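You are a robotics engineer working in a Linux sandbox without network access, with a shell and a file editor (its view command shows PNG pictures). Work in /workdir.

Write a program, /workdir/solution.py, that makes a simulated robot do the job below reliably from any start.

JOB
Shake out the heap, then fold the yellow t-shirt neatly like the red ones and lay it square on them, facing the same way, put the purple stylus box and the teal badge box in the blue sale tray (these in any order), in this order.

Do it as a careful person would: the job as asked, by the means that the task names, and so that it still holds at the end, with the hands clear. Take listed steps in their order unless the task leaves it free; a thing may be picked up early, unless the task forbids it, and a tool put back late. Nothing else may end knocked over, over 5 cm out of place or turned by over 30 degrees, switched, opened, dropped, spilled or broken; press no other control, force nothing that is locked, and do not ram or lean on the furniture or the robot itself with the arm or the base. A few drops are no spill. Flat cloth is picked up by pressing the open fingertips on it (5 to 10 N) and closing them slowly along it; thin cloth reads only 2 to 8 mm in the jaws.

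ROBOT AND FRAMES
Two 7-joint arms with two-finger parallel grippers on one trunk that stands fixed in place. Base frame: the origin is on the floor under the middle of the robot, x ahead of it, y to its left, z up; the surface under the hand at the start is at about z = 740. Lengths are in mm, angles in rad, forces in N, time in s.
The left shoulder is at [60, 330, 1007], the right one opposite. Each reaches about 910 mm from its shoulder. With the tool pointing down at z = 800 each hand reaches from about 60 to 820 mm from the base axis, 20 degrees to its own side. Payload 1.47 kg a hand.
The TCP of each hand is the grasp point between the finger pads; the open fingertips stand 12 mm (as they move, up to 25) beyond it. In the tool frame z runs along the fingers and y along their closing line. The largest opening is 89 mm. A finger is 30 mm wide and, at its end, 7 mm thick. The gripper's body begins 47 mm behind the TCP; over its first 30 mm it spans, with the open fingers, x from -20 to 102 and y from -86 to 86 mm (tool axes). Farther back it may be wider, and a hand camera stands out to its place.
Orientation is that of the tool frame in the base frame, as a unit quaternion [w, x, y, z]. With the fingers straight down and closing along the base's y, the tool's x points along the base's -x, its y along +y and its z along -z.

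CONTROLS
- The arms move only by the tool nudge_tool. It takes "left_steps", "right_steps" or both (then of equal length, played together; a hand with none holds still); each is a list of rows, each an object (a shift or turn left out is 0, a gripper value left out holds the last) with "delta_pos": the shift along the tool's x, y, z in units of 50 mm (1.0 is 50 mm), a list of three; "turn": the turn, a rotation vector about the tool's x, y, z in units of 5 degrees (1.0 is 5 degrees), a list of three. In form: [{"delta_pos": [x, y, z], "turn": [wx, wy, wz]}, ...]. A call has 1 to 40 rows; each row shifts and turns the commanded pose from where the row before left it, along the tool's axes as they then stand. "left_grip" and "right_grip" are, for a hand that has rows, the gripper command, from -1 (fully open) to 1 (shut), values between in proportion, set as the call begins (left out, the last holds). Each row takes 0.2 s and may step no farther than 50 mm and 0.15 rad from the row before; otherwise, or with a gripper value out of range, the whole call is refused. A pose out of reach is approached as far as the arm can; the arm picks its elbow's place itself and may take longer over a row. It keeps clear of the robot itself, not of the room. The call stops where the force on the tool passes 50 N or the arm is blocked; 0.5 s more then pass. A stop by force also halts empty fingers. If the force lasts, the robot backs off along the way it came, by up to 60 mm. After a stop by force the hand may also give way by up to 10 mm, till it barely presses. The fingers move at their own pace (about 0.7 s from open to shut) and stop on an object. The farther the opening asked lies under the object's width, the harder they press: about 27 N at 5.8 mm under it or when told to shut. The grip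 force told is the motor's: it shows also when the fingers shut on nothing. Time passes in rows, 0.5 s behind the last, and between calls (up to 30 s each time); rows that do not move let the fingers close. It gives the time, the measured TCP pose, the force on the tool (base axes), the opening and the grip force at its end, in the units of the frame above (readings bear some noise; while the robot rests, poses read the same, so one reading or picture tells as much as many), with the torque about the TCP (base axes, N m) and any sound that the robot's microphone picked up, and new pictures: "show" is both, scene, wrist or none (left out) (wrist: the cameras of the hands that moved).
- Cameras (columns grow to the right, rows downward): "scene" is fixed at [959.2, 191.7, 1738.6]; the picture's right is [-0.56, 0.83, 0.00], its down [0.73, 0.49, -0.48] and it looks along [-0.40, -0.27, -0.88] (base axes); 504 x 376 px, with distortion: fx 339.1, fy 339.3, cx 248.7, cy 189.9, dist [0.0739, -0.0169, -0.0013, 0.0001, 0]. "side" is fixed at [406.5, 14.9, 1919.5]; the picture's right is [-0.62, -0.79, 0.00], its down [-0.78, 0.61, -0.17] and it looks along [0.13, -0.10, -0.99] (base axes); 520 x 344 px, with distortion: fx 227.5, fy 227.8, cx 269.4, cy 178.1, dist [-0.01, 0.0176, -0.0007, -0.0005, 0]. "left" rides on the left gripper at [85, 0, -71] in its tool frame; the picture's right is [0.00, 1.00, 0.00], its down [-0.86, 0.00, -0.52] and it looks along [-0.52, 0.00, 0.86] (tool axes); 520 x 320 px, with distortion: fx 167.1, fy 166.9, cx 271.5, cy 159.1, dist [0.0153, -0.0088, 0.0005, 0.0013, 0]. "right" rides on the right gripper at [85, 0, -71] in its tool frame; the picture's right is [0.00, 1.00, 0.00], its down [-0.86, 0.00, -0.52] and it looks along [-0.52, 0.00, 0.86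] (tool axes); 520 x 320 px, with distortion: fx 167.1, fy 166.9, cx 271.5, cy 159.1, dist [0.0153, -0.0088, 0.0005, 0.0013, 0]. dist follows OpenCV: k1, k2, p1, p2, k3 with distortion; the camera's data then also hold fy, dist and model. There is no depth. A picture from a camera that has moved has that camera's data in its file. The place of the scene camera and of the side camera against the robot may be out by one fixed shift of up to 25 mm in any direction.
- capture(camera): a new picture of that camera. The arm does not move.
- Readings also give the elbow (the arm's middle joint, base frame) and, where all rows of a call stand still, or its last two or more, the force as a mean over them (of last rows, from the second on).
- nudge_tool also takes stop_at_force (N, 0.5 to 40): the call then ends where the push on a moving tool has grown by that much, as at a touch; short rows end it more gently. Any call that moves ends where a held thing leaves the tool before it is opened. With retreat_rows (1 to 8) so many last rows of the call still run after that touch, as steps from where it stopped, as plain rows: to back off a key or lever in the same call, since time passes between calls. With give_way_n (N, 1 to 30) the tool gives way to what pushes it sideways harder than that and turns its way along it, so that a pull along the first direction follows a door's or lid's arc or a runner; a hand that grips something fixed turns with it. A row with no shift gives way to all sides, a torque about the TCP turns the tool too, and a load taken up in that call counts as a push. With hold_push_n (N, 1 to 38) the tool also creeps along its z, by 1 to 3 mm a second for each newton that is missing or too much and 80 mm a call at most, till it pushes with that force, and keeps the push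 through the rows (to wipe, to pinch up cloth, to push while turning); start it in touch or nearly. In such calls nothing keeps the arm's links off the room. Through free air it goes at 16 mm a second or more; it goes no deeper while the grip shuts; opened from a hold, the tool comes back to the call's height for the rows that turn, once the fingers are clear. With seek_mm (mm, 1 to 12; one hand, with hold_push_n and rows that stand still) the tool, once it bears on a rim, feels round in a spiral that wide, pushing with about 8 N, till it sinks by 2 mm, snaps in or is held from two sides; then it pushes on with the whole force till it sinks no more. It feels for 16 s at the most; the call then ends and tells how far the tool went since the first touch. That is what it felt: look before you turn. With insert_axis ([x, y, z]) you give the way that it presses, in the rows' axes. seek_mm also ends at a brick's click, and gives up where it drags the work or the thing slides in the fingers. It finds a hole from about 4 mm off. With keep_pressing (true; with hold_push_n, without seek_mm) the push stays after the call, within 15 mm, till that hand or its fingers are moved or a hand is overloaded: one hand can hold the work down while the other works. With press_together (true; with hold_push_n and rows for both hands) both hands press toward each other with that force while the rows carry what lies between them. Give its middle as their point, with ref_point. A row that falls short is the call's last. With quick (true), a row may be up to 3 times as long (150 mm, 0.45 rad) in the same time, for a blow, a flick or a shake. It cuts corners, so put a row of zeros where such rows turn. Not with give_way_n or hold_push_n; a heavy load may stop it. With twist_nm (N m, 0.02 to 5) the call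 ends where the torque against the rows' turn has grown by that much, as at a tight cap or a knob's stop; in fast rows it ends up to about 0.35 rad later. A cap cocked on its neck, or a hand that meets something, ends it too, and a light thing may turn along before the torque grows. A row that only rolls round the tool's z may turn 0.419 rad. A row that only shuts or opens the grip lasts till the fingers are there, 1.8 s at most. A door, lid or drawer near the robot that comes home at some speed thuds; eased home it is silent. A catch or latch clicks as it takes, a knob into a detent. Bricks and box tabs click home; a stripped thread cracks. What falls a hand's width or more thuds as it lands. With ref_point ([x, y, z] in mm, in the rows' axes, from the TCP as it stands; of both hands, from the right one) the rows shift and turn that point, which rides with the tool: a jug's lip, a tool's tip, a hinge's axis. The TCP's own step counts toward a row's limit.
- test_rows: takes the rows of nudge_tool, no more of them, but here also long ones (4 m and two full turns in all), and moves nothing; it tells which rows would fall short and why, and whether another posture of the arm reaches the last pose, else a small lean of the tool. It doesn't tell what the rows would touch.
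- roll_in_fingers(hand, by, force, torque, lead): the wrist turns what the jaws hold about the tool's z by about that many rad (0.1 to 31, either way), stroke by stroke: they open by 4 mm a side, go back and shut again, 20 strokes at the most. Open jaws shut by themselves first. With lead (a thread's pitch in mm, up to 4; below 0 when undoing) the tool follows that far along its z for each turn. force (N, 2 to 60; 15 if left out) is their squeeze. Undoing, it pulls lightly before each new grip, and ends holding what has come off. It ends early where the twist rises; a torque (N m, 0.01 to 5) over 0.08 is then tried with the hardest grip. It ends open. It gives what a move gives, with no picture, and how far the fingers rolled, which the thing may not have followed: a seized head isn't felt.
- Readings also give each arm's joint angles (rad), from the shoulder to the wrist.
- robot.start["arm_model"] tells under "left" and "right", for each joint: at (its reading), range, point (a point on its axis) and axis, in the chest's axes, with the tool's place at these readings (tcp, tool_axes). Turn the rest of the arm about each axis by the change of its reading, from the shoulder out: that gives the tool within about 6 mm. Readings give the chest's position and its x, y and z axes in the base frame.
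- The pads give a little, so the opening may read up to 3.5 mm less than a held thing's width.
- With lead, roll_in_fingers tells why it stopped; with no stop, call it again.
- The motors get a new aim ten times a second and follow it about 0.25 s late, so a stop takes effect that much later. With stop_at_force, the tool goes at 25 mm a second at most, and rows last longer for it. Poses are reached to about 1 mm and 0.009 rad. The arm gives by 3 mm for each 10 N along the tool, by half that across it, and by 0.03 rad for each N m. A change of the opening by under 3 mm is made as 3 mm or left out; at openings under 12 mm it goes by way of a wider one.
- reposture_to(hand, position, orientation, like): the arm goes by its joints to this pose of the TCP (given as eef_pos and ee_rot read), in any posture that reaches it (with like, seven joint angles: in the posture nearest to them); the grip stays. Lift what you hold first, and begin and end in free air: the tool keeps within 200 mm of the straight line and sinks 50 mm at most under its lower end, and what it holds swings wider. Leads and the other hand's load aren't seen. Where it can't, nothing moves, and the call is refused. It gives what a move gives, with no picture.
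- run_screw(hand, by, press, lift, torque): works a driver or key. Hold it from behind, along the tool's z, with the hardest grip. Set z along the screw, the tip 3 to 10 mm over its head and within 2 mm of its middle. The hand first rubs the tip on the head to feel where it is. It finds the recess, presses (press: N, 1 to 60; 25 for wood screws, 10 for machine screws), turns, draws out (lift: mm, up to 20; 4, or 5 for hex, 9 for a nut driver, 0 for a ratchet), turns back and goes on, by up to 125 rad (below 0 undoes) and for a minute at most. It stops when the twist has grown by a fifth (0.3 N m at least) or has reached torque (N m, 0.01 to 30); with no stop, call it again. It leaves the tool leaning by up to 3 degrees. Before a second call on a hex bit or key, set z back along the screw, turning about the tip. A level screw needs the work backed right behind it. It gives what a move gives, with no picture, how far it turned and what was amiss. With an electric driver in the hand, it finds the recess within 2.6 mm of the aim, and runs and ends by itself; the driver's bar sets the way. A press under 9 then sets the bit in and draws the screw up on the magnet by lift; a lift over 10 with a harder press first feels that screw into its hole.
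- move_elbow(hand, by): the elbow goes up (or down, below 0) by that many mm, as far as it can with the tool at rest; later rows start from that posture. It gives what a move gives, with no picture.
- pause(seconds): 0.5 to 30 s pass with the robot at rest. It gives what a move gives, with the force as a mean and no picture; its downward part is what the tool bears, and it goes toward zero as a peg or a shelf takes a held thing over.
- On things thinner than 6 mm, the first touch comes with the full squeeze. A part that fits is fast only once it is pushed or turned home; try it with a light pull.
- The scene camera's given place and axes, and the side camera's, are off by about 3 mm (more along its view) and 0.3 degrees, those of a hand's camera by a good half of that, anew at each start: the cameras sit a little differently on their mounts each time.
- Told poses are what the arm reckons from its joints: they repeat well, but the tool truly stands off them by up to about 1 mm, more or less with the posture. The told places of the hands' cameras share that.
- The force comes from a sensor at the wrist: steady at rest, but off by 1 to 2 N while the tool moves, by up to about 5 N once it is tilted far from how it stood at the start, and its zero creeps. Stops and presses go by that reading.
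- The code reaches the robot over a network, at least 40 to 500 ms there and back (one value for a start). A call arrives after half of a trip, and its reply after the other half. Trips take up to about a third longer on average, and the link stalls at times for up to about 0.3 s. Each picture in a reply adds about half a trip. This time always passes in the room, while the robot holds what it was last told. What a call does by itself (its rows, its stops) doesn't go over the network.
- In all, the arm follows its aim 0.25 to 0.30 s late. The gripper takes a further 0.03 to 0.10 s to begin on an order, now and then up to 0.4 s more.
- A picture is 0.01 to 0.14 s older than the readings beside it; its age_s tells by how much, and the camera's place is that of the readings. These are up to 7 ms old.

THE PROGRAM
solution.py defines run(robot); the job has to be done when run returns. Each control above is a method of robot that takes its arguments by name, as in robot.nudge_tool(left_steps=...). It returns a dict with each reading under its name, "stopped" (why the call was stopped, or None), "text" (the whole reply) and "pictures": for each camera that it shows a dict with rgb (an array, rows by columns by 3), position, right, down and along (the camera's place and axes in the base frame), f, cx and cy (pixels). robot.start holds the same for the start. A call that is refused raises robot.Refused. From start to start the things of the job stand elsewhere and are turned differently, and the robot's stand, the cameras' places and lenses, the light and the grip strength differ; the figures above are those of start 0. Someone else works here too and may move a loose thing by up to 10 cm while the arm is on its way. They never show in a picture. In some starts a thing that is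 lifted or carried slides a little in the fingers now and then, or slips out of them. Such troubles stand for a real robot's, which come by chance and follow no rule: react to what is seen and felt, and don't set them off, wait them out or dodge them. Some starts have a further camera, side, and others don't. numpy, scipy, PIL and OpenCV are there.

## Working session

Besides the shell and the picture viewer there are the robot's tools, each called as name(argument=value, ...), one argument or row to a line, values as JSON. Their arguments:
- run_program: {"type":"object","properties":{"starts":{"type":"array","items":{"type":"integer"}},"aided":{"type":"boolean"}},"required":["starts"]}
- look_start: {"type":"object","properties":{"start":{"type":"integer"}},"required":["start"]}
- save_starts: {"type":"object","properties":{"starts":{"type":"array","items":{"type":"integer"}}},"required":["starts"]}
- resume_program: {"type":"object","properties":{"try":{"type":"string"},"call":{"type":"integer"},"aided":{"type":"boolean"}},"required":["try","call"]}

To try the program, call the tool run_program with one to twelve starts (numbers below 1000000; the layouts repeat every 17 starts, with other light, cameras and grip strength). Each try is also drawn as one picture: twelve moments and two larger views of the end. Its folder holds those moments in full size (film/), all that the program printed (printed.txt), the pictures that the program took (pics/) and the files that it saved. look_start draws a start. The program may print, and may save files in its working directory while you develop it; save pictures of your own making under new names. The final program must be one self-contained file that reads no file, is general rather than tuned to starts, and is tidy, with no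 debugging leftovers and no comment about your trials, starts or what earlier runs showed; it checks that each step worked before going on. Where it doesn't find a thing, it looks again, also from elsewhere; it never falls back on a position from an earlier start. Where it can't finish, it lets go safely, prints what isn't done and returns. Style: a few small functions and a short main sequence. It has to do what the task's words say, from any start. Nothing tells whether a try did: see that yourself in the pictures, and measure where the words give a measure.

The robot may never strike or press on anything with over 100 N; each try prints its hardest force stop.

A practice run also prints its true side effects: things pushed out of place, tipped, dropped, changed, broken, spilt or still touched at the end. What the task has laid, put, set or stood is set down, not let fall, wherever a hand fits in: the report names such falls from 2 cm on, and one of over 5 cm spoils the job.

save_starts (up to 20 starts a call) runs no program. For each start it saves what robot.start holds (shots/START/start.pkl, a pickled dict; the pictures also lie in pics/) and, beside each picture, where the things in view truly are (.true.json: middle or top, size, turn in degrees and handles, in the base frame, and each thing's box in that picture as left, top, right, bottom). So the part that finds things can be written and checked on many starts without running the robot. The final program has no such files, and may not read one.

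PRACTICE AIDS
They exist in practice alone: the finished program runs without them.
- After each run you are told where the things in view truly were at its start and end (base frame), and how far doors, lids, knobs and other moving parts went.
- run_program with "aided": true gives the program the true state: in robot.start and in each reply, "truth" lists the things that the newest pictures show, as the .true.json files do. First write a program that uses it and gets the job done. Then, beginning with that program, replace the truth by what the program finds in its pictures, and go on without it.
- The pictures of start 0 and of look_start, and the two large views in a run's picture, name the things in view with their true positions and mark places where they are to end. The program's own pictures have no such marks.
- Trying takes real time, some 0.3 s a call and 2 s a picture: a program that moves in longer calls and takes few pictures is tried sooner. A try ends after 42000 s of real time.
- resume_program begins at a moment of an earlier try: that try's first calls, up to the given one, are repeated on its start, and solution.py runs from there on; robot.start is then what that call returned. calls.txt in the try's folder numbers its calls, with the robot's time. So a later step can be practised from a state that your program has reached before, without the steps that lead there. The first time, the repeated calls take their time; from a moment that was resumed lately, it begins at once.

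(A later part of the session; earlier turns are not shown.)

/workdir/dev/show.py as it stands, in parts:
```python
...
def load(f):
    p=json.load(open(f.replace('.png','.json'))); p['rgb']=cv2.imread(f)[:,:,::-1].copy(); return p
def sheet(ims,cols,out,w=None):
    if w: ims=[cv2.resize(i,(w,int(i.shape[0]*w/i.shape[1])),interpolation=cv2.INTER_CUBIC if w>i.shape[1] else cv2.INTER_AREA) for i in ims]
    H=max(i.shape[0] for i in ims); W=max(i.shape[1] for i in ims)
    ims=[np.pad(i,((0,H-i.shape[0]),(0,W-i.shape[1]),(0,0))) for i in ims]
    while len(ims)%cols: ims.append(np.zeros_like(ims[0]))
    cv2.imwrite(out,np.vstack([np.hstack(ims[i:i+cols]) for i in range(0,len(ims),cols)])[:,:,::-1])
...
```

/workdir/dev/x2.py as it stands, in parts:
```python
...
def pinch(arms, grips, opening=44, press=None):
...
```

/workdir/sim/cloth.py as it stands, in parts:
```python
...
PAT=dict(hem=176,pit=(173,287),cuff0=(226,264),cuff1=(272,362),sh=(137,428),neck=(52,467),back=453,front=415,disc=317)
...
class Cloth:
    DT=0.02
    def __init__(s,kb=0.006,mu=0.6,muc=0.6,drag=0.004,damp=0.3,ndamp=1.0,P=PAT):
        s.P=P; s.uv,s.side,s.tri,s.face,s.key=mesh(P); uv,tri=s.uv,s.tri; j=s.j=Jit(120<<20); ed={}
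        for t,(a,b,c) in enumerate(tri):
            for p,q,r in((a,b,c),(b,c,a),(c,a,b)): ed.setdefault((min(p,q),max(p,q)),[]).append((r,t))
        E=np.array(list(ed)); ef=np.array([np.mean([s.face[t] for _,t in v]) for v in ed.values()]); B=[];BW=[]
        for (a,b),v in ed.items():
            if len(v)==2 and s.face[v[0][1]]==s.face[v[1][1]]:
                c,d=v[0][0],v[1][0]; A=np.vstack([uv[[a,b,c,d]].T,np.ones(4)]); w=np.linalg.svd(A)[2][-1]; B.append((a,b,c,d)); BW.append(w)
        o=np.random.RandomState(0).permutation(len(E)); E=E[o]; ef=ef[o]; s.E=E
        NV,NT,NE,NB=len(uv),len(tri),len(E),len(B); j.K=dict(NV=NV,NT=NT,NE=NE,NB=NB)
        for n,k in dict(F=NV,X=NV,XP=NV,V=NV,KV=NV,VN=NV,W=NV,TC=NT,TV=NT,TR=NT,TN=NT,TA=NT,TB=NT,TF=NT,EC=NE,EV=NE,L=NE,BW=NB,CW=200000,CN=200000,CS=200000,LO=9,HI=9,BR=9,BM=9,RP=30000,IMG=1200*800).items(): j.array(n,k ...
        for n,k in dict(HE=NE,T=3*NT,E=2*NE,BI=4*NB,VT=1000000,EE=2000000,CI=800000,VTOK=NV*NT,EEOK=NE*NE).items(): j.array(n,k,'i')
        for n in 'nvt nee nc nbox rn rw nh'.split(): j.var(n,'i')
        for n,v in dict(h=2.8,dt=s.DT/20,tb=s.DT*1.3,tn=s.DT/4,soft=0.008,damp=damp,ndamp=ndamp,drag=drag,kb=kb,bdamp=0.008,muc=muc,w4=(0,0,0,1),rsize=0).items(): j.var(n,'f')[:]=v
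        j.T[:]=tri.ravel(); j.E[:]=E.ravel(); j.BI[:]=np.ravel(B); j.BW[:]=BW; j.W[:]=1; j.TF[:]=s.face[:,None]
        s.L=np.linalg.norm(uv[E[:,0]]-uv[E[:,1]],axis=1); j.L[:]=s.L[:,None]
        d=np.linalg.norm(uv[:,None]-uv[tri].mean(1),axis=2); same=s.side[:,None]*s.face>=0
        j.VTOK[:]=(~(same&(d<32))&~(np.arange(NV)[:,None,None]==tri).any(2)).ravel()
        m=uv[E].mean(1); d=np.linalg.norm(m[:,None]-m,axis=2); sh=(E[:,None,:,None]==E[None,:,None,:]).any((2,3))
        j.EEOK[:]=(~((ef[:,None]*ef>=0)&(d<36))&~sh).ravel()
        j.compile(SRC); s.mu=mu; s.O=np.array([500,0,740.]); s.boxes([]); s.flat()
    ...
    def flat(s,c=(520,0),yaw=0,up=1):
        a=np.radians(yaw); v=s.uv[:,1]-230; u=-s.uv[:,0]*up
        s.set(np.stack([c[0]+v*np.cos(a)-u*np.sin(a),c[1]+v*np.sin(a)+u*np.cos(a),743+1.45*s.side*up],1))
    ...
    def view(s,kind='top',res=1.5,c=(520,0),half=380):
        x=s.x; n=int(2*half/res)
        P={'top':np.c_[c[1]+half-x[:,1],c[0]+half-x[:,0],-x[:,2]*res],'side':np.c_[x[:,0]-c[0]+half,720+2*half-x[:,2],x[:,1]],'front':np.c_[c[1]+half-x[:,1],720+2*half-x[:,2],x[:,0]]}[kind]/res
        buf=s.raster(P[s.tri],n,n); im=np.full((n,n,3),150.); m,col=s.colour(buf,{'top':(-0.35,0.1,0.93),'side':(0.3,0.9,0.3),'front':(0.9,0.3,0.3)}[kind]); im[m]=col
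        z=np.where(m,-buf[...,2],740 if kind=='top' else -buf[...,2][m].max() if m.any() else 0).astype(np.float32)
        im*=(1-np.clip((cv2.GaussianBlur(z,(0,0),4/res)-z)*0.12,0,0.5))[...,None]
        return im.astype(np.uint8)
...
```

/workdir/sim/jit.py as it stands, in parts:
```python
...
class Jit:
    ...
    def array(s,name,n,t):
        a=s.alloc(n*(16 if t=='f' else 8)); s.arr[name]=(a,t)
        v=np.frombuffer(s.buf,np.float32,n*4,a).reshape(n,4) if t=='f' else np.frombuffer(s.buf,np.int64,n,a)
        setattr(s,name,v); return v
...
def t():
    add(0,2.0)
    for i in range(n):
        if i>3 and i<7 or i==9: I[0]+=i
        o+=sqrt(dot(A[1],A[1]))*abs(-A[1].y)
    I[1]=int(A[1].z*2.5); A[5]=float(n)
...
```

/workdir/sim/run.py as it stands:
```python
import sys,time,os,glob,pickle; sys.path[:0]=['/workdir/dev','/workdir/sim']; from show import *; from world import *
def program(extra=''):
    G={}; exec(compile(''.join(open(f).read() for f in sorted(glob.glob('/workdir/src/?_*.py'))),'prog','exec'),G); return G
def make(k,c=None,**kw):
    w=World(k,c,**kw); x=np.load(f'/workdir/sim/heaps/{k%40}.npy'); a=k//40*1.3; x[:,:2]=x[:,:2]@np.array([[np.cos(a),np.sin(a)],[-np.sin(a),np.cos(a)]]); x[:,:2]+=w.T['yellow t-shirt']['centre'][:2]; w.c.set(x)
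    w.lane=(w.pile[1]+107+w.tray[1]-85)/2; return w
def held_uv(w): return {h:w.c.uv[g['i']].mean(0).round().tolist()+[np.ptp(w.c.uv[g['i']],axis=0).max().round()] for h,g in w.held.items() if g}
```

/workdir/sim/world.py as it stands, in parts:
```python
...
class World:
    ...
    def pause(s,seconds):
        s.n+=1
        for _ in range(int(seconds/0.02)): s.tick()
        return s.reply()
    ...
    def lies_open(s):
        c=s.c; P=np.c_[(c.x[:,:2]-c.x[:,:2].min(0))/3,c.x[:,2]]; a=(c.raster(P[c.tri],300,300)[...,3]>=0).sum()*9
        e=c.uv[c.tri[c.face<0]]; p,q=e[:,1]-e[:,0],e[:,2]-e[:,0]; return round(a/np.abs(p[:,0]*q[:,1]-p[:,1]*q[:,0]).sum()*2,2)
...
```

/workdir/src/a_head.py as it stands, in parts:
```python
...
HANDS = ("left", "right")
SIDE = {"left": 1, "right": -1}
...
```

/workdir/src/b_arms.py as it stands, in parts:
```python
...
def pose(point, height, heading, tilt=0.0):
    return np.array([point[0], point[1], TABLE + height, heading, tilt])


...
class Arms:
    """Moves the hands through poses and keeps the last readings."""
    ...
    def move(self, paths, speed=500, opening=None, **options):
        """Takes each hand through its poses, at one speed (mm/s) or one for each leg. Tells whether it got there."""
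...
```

View /workdir/view/a.png

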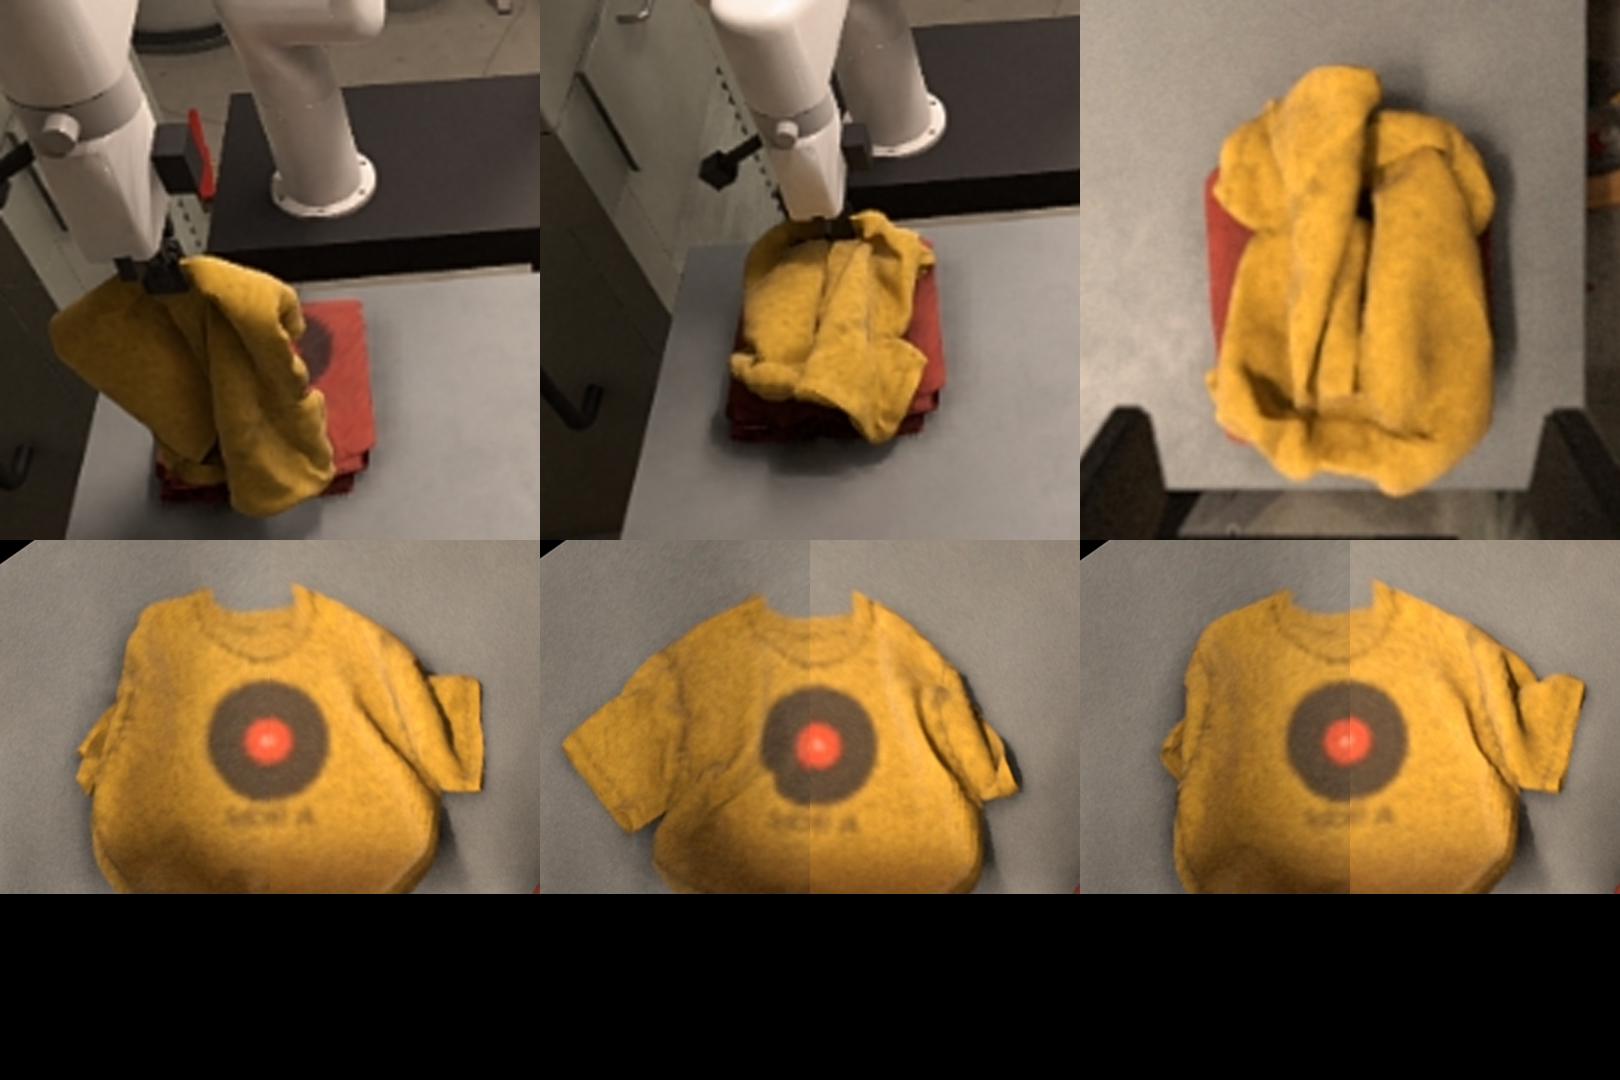

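```bash
cd /workdir; python3 - <<'E'
s=open('sim/cloth.py').read()
s=s.replace("ndamp=1.0,P=PAT):","ndamp=1.0,P=PAT,seam=0.0):")
s=s.replace("B.append((a,b,c,d)); BW.append(w)\n","""B.append((a,b,c,d)); BW.append(w)
            elif len(v)==2 and seam:
                c,d=v[0][0],v[1][0]; Q=uv[[a,b,c,d]].copy(); t=(Q[1]-Q[0])/np.linalg.norm(Q[1]-Q[0]); n=np.array([-t[1],t[0]]); Q[3]-=2*((Q[3]-Q[0])@n)*n
                w=np.linalg.svd(np.vstack([Q.T,np.ones(4)]))[2][-1]; B.append((a,b,c,d)); BW.append(w*seam**0.5)
""")
open('sim/cloth.py','w').write(s)
E
cat > sim/t6.py <<'E'
from run import *
G=program(); globals().update({k:v for k,v in G.items() if k[0]!='_'})
ims=[]
for kb,seam in eval(sys.argv[1]):
    c=Cloth(kb=kb,seam=seam,drag=0.002,ndamp=0.5); w=make(1,c,verbose=False); arms=Arms(w); lane=10
    c.flat((500,lane),180,-1); w.calm=0; w.pause(1)
    grips={h:pose([730-5,lane+155*SIDE[h]],0,90*SIDE[h]) for h in HANDS}; pinch(arms,grips)
    def both(x,z,span=312,g=0): return {h:pose([x,lane+SIDE[h]*span/2],z,(90+g)*SIDE[h]) for h in HANDS}
    through=lambda S,v:arms.move({h:[s[h] for s in S] for h in HANDS},v)
    for gut in (0,1):
        k=dict(span=260,g=50) if gut else {}
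        through([both(600,200),both(450,480,**k),both(400,580,**k),both(400,450,**k),both(380,600,**k),both(350,470,**k),both(300,600,**k),both(255,530,**k)]+[both(255,530,**k)]*4,[400,500,500,700,700,700,700,200]+[200]*4)
        ims.append(lab(c.view('front',c=(300,lane),res=2.4),f'{kb} {seam} g{gut}')); ims.append(c.view('side',c=(300,lane),res=2.4))
        through([both(325,420,**k),both(560,200,**k),both(715,40),both(745,8)],[200,280,280,150])
        ims.append(lab(c.view(c=(520,lane),res=2.4),str(w.lies_open())))
pickle.dump(ims,open(sys.argv[2],'wb'))
E
cd sim; export OMP_NUM_THREADS=1 OPENBLAS_NUM_THREADS=1; (python3 t6.py "[(0.004,0.3),(0.008,0)]" /tmp/g1.pk & python3 t6.py "[(0.006,0.3),(0.003,1)]" /tmp/g2.pk; wait); cd ..; python3 -c "
import sys,pickle; sys.path.insert(0,'dev'); from show import *
sheet(pickle.load(open('/tmp/g1.pk','rb'))+pickle.load(open('/tmp/g2.pk','rb')),6,'view/a.png',260)"
```

```text
(no output)
```

View /workdir/view/a.png

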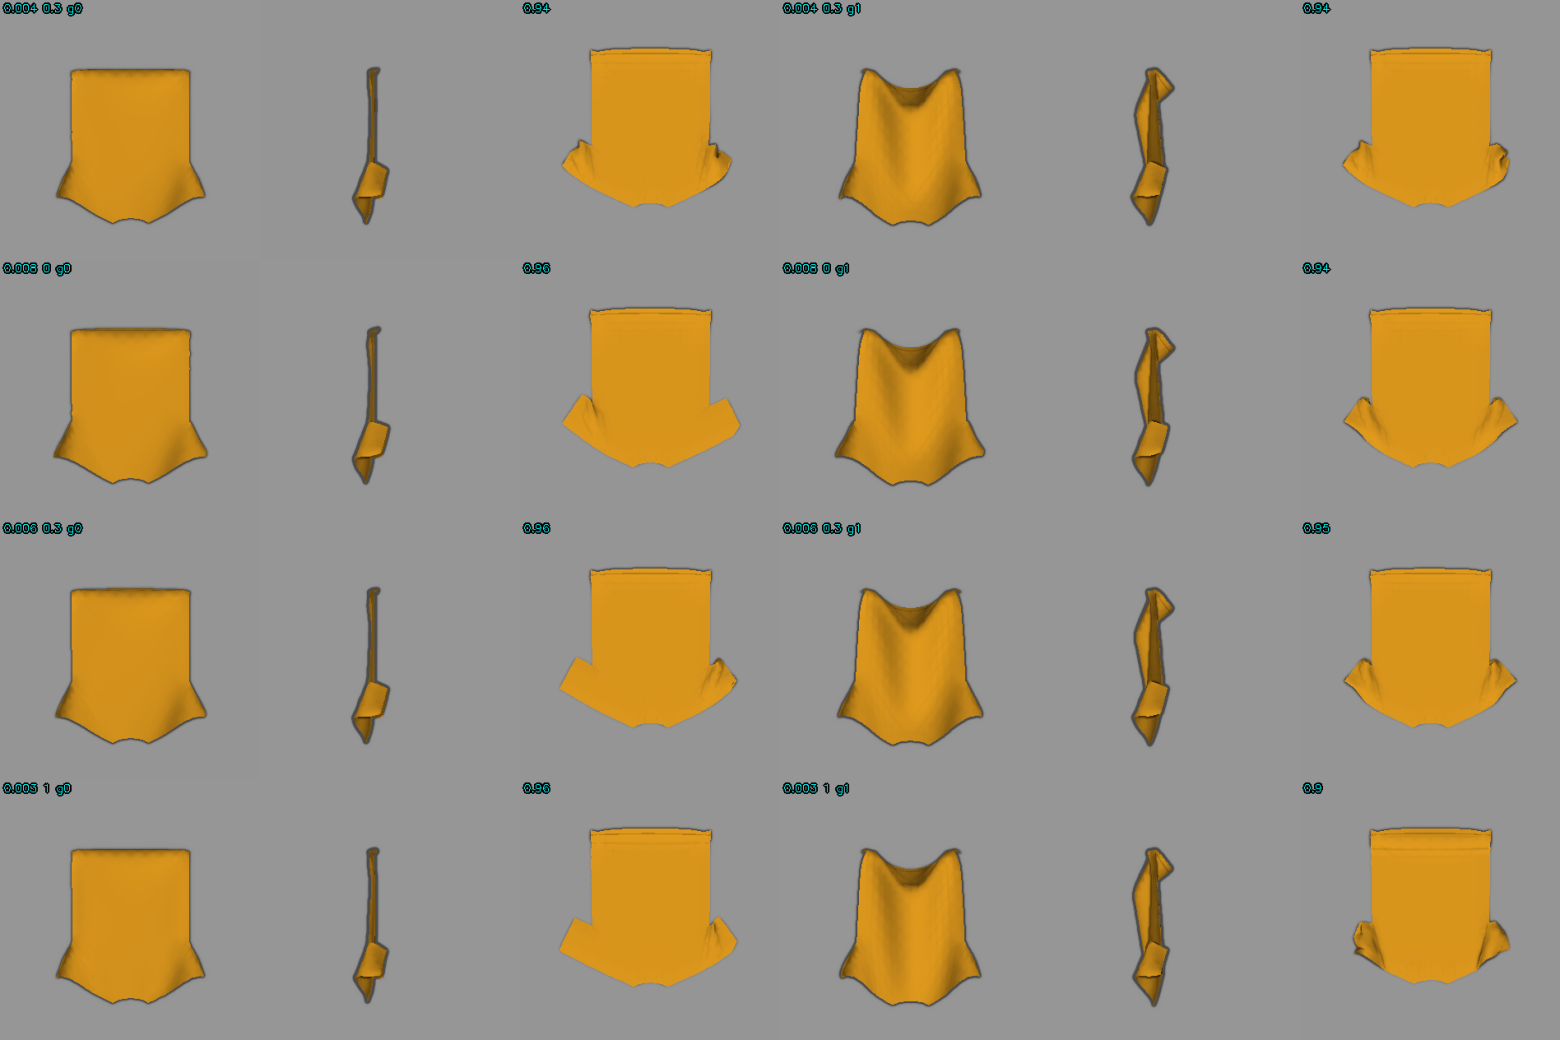

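```bash
cd /workdir; ls; wc -l src/* dev/*.py sim/*.py; cat src/a_head.py src/b_arms.py
```

```text
dev
pics
runs
shots
sim
solution.py
src
start0
view
    49 src/a_head.py
   122 src/b_arms.py
   114 src/c_see.py
    84 src/c_shape.py
   101 src/d_grip.py
    62 dev/base0.py
    16 dev/e1.py
    36 dev/e2.py
    69 dev/e3.py
    32 dev/e4.py
    32 dev/fake.py
    24 dev/geo.py
    36 dev/kin.py
    18 dev/lib3.py
    29 dev/logger.py
    11 dev/looks.py
    17 dev/ov.py
     9 dev/ov2.py
     7 dev/ov3.py
    20 dev/rec.py
    15 dev/show.py
     9 dev/t.py
     7 dev/t2.py
    27 dev/vis0.py
    90 dev/x1.py
    84 dev/x2.py
   225 sim/cloth.py
   141 sim/jit.py
     4 sim/mkheaps.py
     7 sim/run.py
    10 sim/t1.py
     8 sim/t2.py
    17 sim/t3.py
    48 sim/t4.py
     5 sim/t5.py
    16 sim/t6.py
   152 sim/world.py
  1753 total
"""Shakes out a t-shirt, folds it, lays it on the pile of red ones and puts two boxes in the sale tray.

Lengths are in mm and angles in degrees, in the base frame. A hand's pose is (x, y, z, heading, tilt):
the place of its shut fingertips, the direction in which its camera stands out (the jaws close across
it), and how far the fingers swing toward that direction.
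"""
import cv2
import numpy as np
from scipy import ndimage, optimize
from scipy.spatial.transform import Rotation

HANDS = ("left", "right")
SIDE = {"left": 1, "right": -1}
SHOULDER = {hand: np.array([60.0, 330.0 * SIDE[hand], 1007.0]) for hand in HANDS}
TABLE = 740.0
JAWS = 89.0
FINGERTIP = 25.0


class Trouble(Exception):
    """A step that could not be done."""


# ---------------------------------------------------------------- plane geometry

def unit(v):
    return v / np.linalg.norm(v, axis=-1, keepdims=True)


def bearing(v):
    return np.degrees(np.arctan2(v[1], v[0]))


def toward(angle):
    return np.array([np.cos(np.radians(angle)), np.sin(np.radians(angle))])


def wrap(angle, period=360.0):
    return (angle + period / 2) % period - period / 2


def across(v):
    return np.array([-v[1], v[0]])


def distance(a, b):
    return np.linalg.norm(np.subtract(a, b), axis=-1)


# ---------------------------------------------------------------- arms

def pose(point, height, heading, tilt=0.0):
    return np.array([point[0], point[1], TABLE + height, heading, tilt])


def outward(hand, point):
    """The heading at which the wrist is in the middle of its range."""
    return bearing(point[:2] - SHOULDER[hand][:2])


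def overreach(hand, tips, fingers):
    """How far the wrist would be beyond its easy reach."""
    wrist = tips - 272 * fingers - SHOULDER[hand]
    along = (wrist * fingers).sum(-1)
    aside = np.sqrt(np.maximum((wrist ** 2).sum(-1) - along ** 2, 0))
    return np.hypot(along, aside - 76) - 618


def frames(hand, poses):
    """TCP places and rotations of poses; the tool leans outward as far as its reach needs."""
    tips = poses[:, :3]
    upright = Rotation.from_euler("ZXY", np.c_[poses[:, 3], np.full(len(poses), 180), poses[:, 4]], degrees=True)
    axis = unit(np.cross(tips - SHOULDER[hand], [0, 0, 1]))
    fingers = upright.apply([0, 0, 1])
    lean = np.zeros(len(poses))
    for _ in range(40):
        leaning = Rotation.from_rotvec(axis * lean[:, None]).apply(fingers)
        excess = np.maximum(overreach(hand, tips, leaning), 0)
        if excess.max() < 0.5:
            break
        lean = np.minimum(lean + excess / 400, 1.4)
    rotations = Rotation.from_rotvec(axis * lean[:, None]) * upright
    return tips - FINGERTIP * rotations.apply([0, 0, 1]), rotations


class Arms:
    """Moves the hands through poses and keeps the last readings."""

    def __init__(self, robot):
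        self.robot, self.reply = robot, robot.start
        self.pose, self.aim = {}, {}
        for hand in HANDS:
            self.unwind(hand)

    def unwind(self, hand):
        """Brings an arm, by its joints, to a posture with every joint near the middle of its range."""
        self.pose[hand] = pose([450, SHOULDER[hand][1]], 285, 0)
        self.reply = self.robot.reposture_to(hand=hand, position=[450, SHOULDER[hand][1], TABLE + 285 + FINGERTIP],
                                             orientation=[0, 1, 0, 0], like=[0, -0.3, 0, 2.11, 0, 1.33, 0])
        self.aim[hand] = self.measured(hand)

    def measured(self, hand):
        return np.array(self.reply[hand + "_eef_pos"], float), Rotation.from_quat(np.roll(self.reply[hand + "_ee_rot"], -1))

    def tip(self, hand):
        place, rotation = self.measured(hand)
        return place + rotation.apply([0, 0, FINGERTIP])

    def width(self, hand):
        return self.reply[hand + "_width"]

    def force(self, hand):
        return np.array(self.reply[hand + "_wrist_force"])

    def shifted(self, hand, dx=0.0, dy=0.0, dz=0.0):
        return self.pose[hand] + [dx, dy, dz, 0, 0]

    def timed(self, paths, speeds):
        """Cuts paths of equally many poses into rows of 0.2 s that are played together."""
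        share = np.linspace(0, 1, 17)
        rows = {hand: [] for hand in paths}
        for k, speed in enumerate(speeds):
            ends = {hand: (path[k - 1] if k else self.pose[hand], path[k]) for hand, path in paths.items()}
            cost = np.full(len(share) - 1, 1e-6)
            for hand, (a, b) in ends.items():
                places, rotations = frames(hand, a + share[:, None] * (b - a))
                turns = (rotations[:-1].inv() * rotations[1:]).magnitude()
                cost = np.max([cost, distance(places[1:], places[:-1]) / (0.2 * speed), turns / min(0.36, speed / 800 + 0.08)], 0)
            spent = np.r_[0, np.cumsum(cost)]
            marks = np.interp(np.linspace(0, spent[-1], int(spent[-1] + 0.97) + 1 + (spent[-1] < 0.03))[1:], spent, share)
            for hand, (a, b) in ends.items():
                rows[hand].extend(a + marks[:, None] * (b - a))
        return {hand: np.array(poses) for hand, poses in rows.items()}

    def move(self, paths, speed=500, opening=None, **options):
        """Takes each hand through its poses, at one speed (mm/s) or one for each leg. Tells whether it got there."""
        paths = {hand: np.atleast_2d(path) for hand, path in paths.items()}
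        legs = len(next(iter(paths.values())))
        rows = self.timed(paths, np.broadcast_to(speed, legs))
        count = len(next(iter(rows.values())))
        for first in range(0, count, 40):
            if not self.play({hand: poses[first:first + 40] for hand, poses in rows.items()}, opening, options):
                return False
        return True

    def play(self, rows, opening, options):
        call, quick = dict(options), False
        for hand, poses in rows.items():
            places, rotations = frames(hand, poses)
            before = Rotation.concatenate([self.aim[hand][1], rotations])[:-1].inv()
            shifts = before.apply(np.diff(np.vstack([self.aim[hand][0], places]), axis=0))
            turns = (before * rotations).as_rotvec()
            quick |= bool(np.linalg.norm(shifts, axis=1).max() > 49.9 or np.linalg.norm(turns, axis=1).max() > 0.149)
            call[hand + "_steps"] = [{"delta_pos": (s / 50).round(6).tolist(), "turn": (np.degrees(t) / 5).round(6).tolist()}
                                     for s, t in zip(shifts, turns)]
            if opening is not None:
                call[hand + "_grip"] = 1 - 2 * opening / JAWS
        self.reply = self.robot.nudge_tool(quick=quick, **call)
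        arrived = not self.reply["stopped"]
        for hand, poses in rows.items():
            places, rotations = frames(hand, poses[-1:])
            if not self.reply["stopped"] and distance(places[0], self.measured(hand)[0]) < 15:
                self.pose[hand], self.aim[hand] = poses[-1], (places[0], rotations[0])
            else:
                passed = np.vstack([self.pose[hand], poses])
                nearest = passed[distance(passed[:, :3], self.tip(hand)).argmin()]
                self.pose[hand], self.aim[hand] = np.r_[self.tip(hand), nearest[3:]], self.measured(hand)
                arrived = False
        return arrived
```

```bash
cd /workdir; cat src/c_see.py src/c_shape.py src/d_grip.py
```

```text
# ---------------------------------------------------------------- pictures

def project(picture, points):
    """The pixels at which a camera sees points; those behind it or far aside land outside the picture."""
    rays = points - np.asarray(picture["position"])
    depth = np.maximum(rays @ np.asarray(picture["along"]), 1e-3)
    x, y = rays @ np.asarray(picture["right"]) / depth, rays @ np.asarray(picture["down"]) / depth
    k1, k2, p1, p2, k3 = picture.get("dist", [0] * 5)
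    r2 = np.minimum(x * x + y * y, 4)
    gain = 1 + r2 * (k1 + r2 * (k2 + r2 * k3))
    u = picture["f"] * (x * gain + 2 * p1 * x * y + p2 * (r2 + 2 * x * x)) + picture["cx"]
    v = picture.get("fy", picture["f"]) * (y * gain + p1 * (r2 + 2 * y * y) + 2 * p2 * x * y) + picture["cy"]
    return np.where((r2 < 4)[..., None], np.stack([u, v], -1), -99).astype(np.float32)


def hand_mask(picture, opening):
    """The pixels of a hand camera that its own gripper covers."""
    mask = np.zeros(picture["rgb"].shape[:2], np.uint8)
    camera = dict(picture, position=[85, 0, -71], right=[0, 1, 0], down=[-0.856, 0, -0.517], along=[-0.517, 0, 0.856])
    inner, end = opening / 2 - 3, FINGERTIP + 3 - 13 * (opening / JAWS) ** 2.6
    for side in (-1, 1):
        for section in ([(inner, end), (inner + 14, end), (inner, -22), (inner + 27, -22)],
                        [(inner, -18), (inner + 30, -18), (10, -47), (inner + 45, -47)]):
            corners = np.array([[x, side * y, z] for x in (-18, 18) for y, z in section])
            cv2.fillConvexPoly(mask, cv2.convexHull(project(camera, corners).astype(np.int32)), 1)
    mask[int(picture["cy"] + 0.68 * picture["f"]):] = 1
    return mask


class Plan:
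    """A square patch of a level plane as a picture: rows run along x and columns along y."""

    def __init__(self, middle, size, height, step=2.0):
        self.origin, self.step = np.asarray(middle, float)[:2] - size / 2, step
        ticks = np.arange(0, size, step)
        self.x, self.y = np.meshgrid(self.origin[0] + ticks, self.origin[1] + ticks, indexing="ij")
        self.points = np.dstack([self.x, self.y, np.full_like(self.x, TABLE + height)])

    def view(self, picture):
        """The picture as seen from straight above, and which of it the camera saw."""
        pixels = project(picture, self.points)
        free = 1 - picture.get("covered", np.zeros(picture["rgb"].shape[:2], np.uint8))
        return (cv2.remap(picture["rgb"], pixels, None, cv2.INTER_LINEAR, borderMode=cv2.BORDER_REPLICATE).astype(np.float32),
                cv2.remap(free, pixels, None, cv2.INTER_NEAREST) > 0)

    def cells(self, points):
        return (np.asarray(points) - self.origin) / self.step

    def sample(self, image, points):
        return ndimage.map_coordinates(image, np.moveaxis(self.cells(points), -1, 0), order=1, mode="nearest")

    def outline(self, mask):
        contours = cv2.findContours(mask.astype(np.uint8), cv2.RETR_EXTERNAL, cv2.CHAIN_APPROX_NONE)[0]
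        return max(contours, key=cv2.contourArea)[:, 0, ::-1] * self.step + self.origin


def photograph(arms, paths, speed=600, opening=JAWS):
    """Moves the hands and gives the pictures of their cameras."""
    if not arms.move(paths, speed, opening, show="wrist") and not arms.move({h: np.atleast_2d(p)[-1] for h, p in paths.items()}, 200, opening, show="wrist"):
        raise Trouble("an arm could not get to where it should look from")
    pictures = [arms.reply["pictures"][hand] for hand in paths]
    return [dict(picture, covered=hand_mask(picture, arms.width(hand))) for hand, picture in zip(paths, pictures)]


def balanced(rgb):
    """A view of the table in which the grey table top has 1 in each colour."""
    r, g, b = np.moveaxis(rgb, -1, 0) + 1
    grey = (r > 70) & (np.abs(b / r - 0.9) < 0.15) & (np.abs(g / r - 0.95) < 0.1)
    return (rgb + 1) / (np.median(rgb[grey], 0) + 1 if grey.any() else 150)


def largest(mask, reach=1):
    """The biggest patch of a mask, taking as one what lies within reach cells."""
    labels = ndimage.label(ndimage.binary_dilation(mask, iterations=reach))[0]
    return mask & (labels == np.bincount(labels[mask], minlength=1).argmax())


class Sight:
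    """The yellow shirt as it lies: its mask, print and outline, and how far each point of the table is outside it."""

    def __init__(self, pictures, middle, size=900, height=4):
        self.plan = plan = Plan(middle, size, height)
        self.views = [plan.view(picture) for picture in pictures]
        seen = np.array([seen for _, seen in self.views])
        r, g, b = np.moveaxis([balanced(rgb) for rgb, _ in self.views], -1, 0)

        def agreed(masks):
            return np.where(seen, masks, True).all(0) & seen.any(0)

        core = largest(ndimage.binary_opening(agreed((b < 0.4 * r) & (g > 0.62 * r)), iterations=2), 4)
        if core.sum() * plan.step ** 2 < 5000:
            raise Trouble("the yellow shirt is not in sight")
        hull = cv2.fillConvexPoly(np.zeros(core.shape, np.uint8), cv2.convexHull(np.argwhere(core)[:, ::-1]), 1) > 0
        tinted = agreed(b < 0.78 * r) & hull
        self.ink = ndimage.binary_opening(tinted & agreed((b > 0.45 * r) & (r < 1) | (g < 0.6 * r)), iterations=3)
        cloth = agreed((b < 0.52 * r) & (g > 0.56 * r)) & ndimage.binary_dilation(core, iterations=3)
        self.mask = ndimage.binary_fill_holes(ndimage.binary_closing(cloth | tinted & ndimage.binary_dilation(self.ink, iterations=6), iterations=2))
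        self.outline = plan.outline(self.mask)
        self.area = self.mask.sum() * plan.step ** 2
        self.middle = plan.points[self.mask][:, :2].mean(0)
        self.outside = plan.step * (ndimage.distance_transform_edt(~self.mask) - ndimage.distance_transform_edt(self.mask) + np.where(self.mask, 0.5, -0.5))

    def gap(self, points):
        return self.plan.sample(self.outside, points)

    def farthest(self, point):
        return self.outline[distance(self.outline, point).argmax()]

    def inward(self, point, radius=45):
        """The direction from a point of the outline into the cloth."""
        near = self.mask & (distance(self.plan.points[..., :2], point) < radius)
        return unit(self.plan.points[near][:, :2].mean(0) - point)



# ---------------------------------------------------------------- the shirt's shape

# The cut of one half of the shirt, as (across, up from the hem).
HEM, ARMPIT, CUFF_LOW, CUFF_TOP, NECK, NAPE = np.array([(174, 0), (172, 287), (226, 264), (272, 362), (52, 467), (0, 453)], float)
CUT = np.array([HEM, ARMPIT, CUFF_LOW, CUFF_TOP, NECK, NAPE] + [p * [-1, 1] for p in (NECK, CUFF_TOP, CUFF_LOW, ARMPIT, HEM)])
PRINT = np.array([0.0, 317.0])


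def border(polygon, step=8.0):
    """Evenly spaced points along a polygon, and the outward direction at each."""
    points, normals = [], []
    for a, b in zip(polygon, np.roll(polygon, -1, 0)):
        count = max(1, round(distance(a, b) / step))
        points.extend(a + (np.arange(count)[:, None] + 0.5) / count * (b - a))
        normals.extend([-across(unit(b - a))] * count)
    return np.array(points), np.array(normals)


class Crease:
    """A straight fold through two points, with the cloth on the side of a third."""

    def __init__(self, a, b, inside):
        self.point, self.normal = (a + b) / 2, across(unit(b - a))
        self.normal *= np.sign((inside - a) @ self.normal)

    def depth(self, points):
        return (points - self.point) @ self.normal

    def folded(self, points):
        return points - 2 * np.minimum(self.depth(points), 0)[..., None] * self.normal


class Shirt:
    """The cut, placed on the table so that it explains most of the outline seen; it may be folded at one crease."""
    EDGE, NORMALS = border(CUT)

    def __init__(self, sight, crease=None):
        self.sight, self.crease = sight, crease
        fits = [optimize.minimize(self.misfit, guess, method="Nelder-Mead",
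                                  options=dict(initial_simplex=guess + np.vstack([np.zeros(3), np.diag([8, 8, 2])]), xatol=0.3, fatol=0.002))
                for guess in self.guesses()]
        best = min(fits, key=lambda fit: fit.fun)
        self.score = -self.misfit(best.x)

    def guesses(self, step=6.0, count=6):
        plan = Plan(self.crease.point if self.crease else self.sight.middle, 1500, 0, step)
        cloth = np.clip(0.5 - self.sight.gap(self.folded(plan.points[..., :2])) / 16, 0, 1).astype(np.float32)
        found = []
        for angle in range(0, 360, 4):
            self.centre, self.angle = np.zeros(2), angle
            stencil = cv2.fillPoly(np.zeros((111, 111), np.float32), [np.round((self.flat(CUT)[:, ::-1] / step + 55) * 16).astype(np.int32)], 1, shift=4)
            scores = cv2.matchTemplate(cloth, stencil - 0.93 * cv2.GaussianBlur(stencil, (0, 0), 2), cv2.TM_CCORR)
            found.append((scores.max(), *(plan.origin + step * (np.array(np.unravel_index(scores.argmax(), scores.shape)) + 55)), angle))
        found = np.array(found)
        peaks = found[found[:, 0] == ndimage.maximum_filter1d(found[:, 0], 3, mode="wrap")]
        return peaks[np.argsort(-peaks[:, 0])[:count * (2 if self.crease else 1)], 1:]

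    def misfit(self, placing):
        self.centre, self.angle = placing[:2], placing[2]
        return 0.7 * np.clip(self.sight.gap(self.at(self.EDGE)) / 40, 0, 1).mean() - self.matches().mean()

    def matches(self):
        """For each point of the cut's edge, how well the outline follows it there, from 0 to 1."""
        inner, on, outer = (self.sight.gap(self.at(self.EDGE + offset * self.NORMALS)) for offset in (-6, 0, 6))
        return np.exp(-(on / 11) ** 2) * np.clip((outer - inner) / 12, 0, 1) ** 2

    @property
    def up(self):
        return toward(self.angle)

    def flat(self, points):
        return self.centre + (np.asarray(points) - [0, 234]) @ np.array([across(self.up), self.up])

    def folded(self, points):
        return self.crease.folded(points) if self.crease else points

    def at(self, points):
        """Where points of the cut lie on the table."""
        return self.folded(self.flat(points))

    def local(self, points):
        return (np.asarray(points) - self.centre) @ np.array([across(self.up), self.up]).T + [0, 234]

# ---------------------------------------------------------------- handling cloth

def heading_for(hand, point, heading, turn=0.0):
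    """The heading, or its opposite, that leaves the wrist most room for a turn to come."""
    best = outward(hand, point) - turn / 2
    return best + wrap(heading - best, 180)


def pinch_pose(hand, point, heading, height=0.0):
    """Both fingertips level on the cloth; a far point is reached by tilting about the jaws' line."""
    off = wrap(heading - outward(hand, point), 180)
    for limit in (90, 60, 45, 30, 15, 0):
        swung = heading - off + np.clip(off, -limit, limit)
        way = np.sign(np.cos(np.radians(swung - outward(hand, point))))
        for tilt in range(0, 41 if limit == 0 else 21, 2):
            fingers = np.r_[toward(swung) * np.sin(np.radians(way * tilt)), -np.cos(np.radians(tilt))]
            if overreach(hand, np.r_[point, TABLE + height], fingers) < 0:
                return pose(point, height + 15 * np.sin(np.radians(tilt)), swung, way * tilt)
    raise Trouble("the cloth lies out of reach")


def raised(at, rise):
    return at + [0, 0, rise, 0, 0]


def pinch(arms, grips, opening=44):
    """Presses the parted fingertips on the cloth and shuts them. Tells whether every hand holds cloth."""
    arms.move({hand: [raised(at, 120), raised(at, 45)] for hand, at in grips.items()}, 600, opening)
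    arms.move({hand: [raised(at, 8), raised(at, -1)] for hand, at in grips.items()}, [220, 60])
    arms.move({hand: [arms.pose[hand], raised(at, 12)] for hand, at in grips.items()}, 100, 0)
    return holding(arms, grips)


def holding(arms, hands):
    return all(arms.width(hand) > 1.0 for hand in hands)


def release(arms, hands, away=None, opening=40):
    """Opens the jaws where they are and lifts them clear."""
    away = away or {hand: np.zeros(2) for hand in hands}
    arms.move({hand: [arms.pose[hand], arms.shifted(hand, *away[hand], 10), arms.shifted(hand, *away[hand], 80)] for hand in hands},
              [100, 100, 300], opening)


def look_at_shirt(arms, lane):
    poses = {hand: pose([470, lane + 130 * SIDE[hand]], 385, 0, 18) for hand in HANDS}
    paths = {hand: [raised(arms.pose[hand], max(0, TABLE + 200 - arms.pose[hand][2])), at, at] for hand, at in poses.items()}
    return Sight(photograph(arms, paths), [560, lane])


def corner_grip(hand, sight, point, turn=0.0, inset=20):
    """The pose whose jaws straddle a tip of the outline."""
    inward = sight.inward(point)
    return pinch_pose(hand, point + inset * inward, heading_for(hand, point, bearing(inward), turn))


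def hang_and_trail(arms, hand, grip, lane):
    """Lifts the shirt by one point, shakes it and trails it over the table. Gives the point's new place."""
    start, end = np.array([700, lane - 170 * SIDE[hand]]), np.array([370, lane + 190 * SIDE[hand]])
    pinch(arms, {hand: grip})
    heading = outward(hand, end) + np.clip(grip[3] - outward(hand, grip), -100, 100)
    top = pose([520, lane], 620, heading)
    arms.move({hand: [raised(grip, 200), top, top, raised(top, -130), top, raised(top, -130), top, top,
                      pose(start, 520, heading), pose(end, 25, heading)]},
              [500, 600, 600, 700, 700, 700, 700, 700, 400, 400])
    release(arms, [hand])
    return end


def spread(arms, grips, lane, turn, longest=620):
    """Lifts the shirt by two points, pulls it taut, shakes it and lays it toward the robot. Gives the points' new places."""
    pinch(arms, grips)
    span = distance(grips["left"][:2], grips["right"][:2])
    middle = (grips["left"][:2] + grips["right"][:2]) / 2

    def both(x, height, share=1.0):
        centre, line = middle + share * (np.array([x, lane]) - middle), toward(90 - (1 - share) * turn)
        return {hand: pose(centre + SIDE[hand] * span / 2 * line, height, grips[hand][3] + share * turn) for hand in HANDS}

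    def through(stations, speed, **options):
        return arms.move({hand: [station[hand] for station in stations] for hand in HANDS}, speed, **options)

    through([both(560, 130, 0)] + [both(560, 130 + 370 * share, share) for share in (0.33, 0.67, 1)] + [both(560, 500)] * 2, 500)
    span = longest
    through([both(560, 500)], 50, stop_at_force=3)
    span = distance(arms.tip("left"), arms.tip("right")) - 8
    through([both(600, 540), both(640, 410), both(680, 540), both(720, 410), both(760, 520), both(770, 510), both(770, 510), both(760, 480), both(310, 20), both(300, 8)],
            [700, 700, 700, 700, 700, 300, 300, 200, 330, 100])
    ends = [arms.pose[hand][:2] for hand in HANDS]
    release(arms, HANDS)
    return ends


def pair_grips(sight, a, b):
    """Grips on two tips of the outline, and the turn that brings their line square to the robot."""
    if a[1] < b[1]:
        a, b = b, a
    turn = wrap(90 - bearing(a - b))
    return {"left": corner_grip("left", sight, a, turn), "right": corner_grip("right", sight, b, turn)}, turn
```

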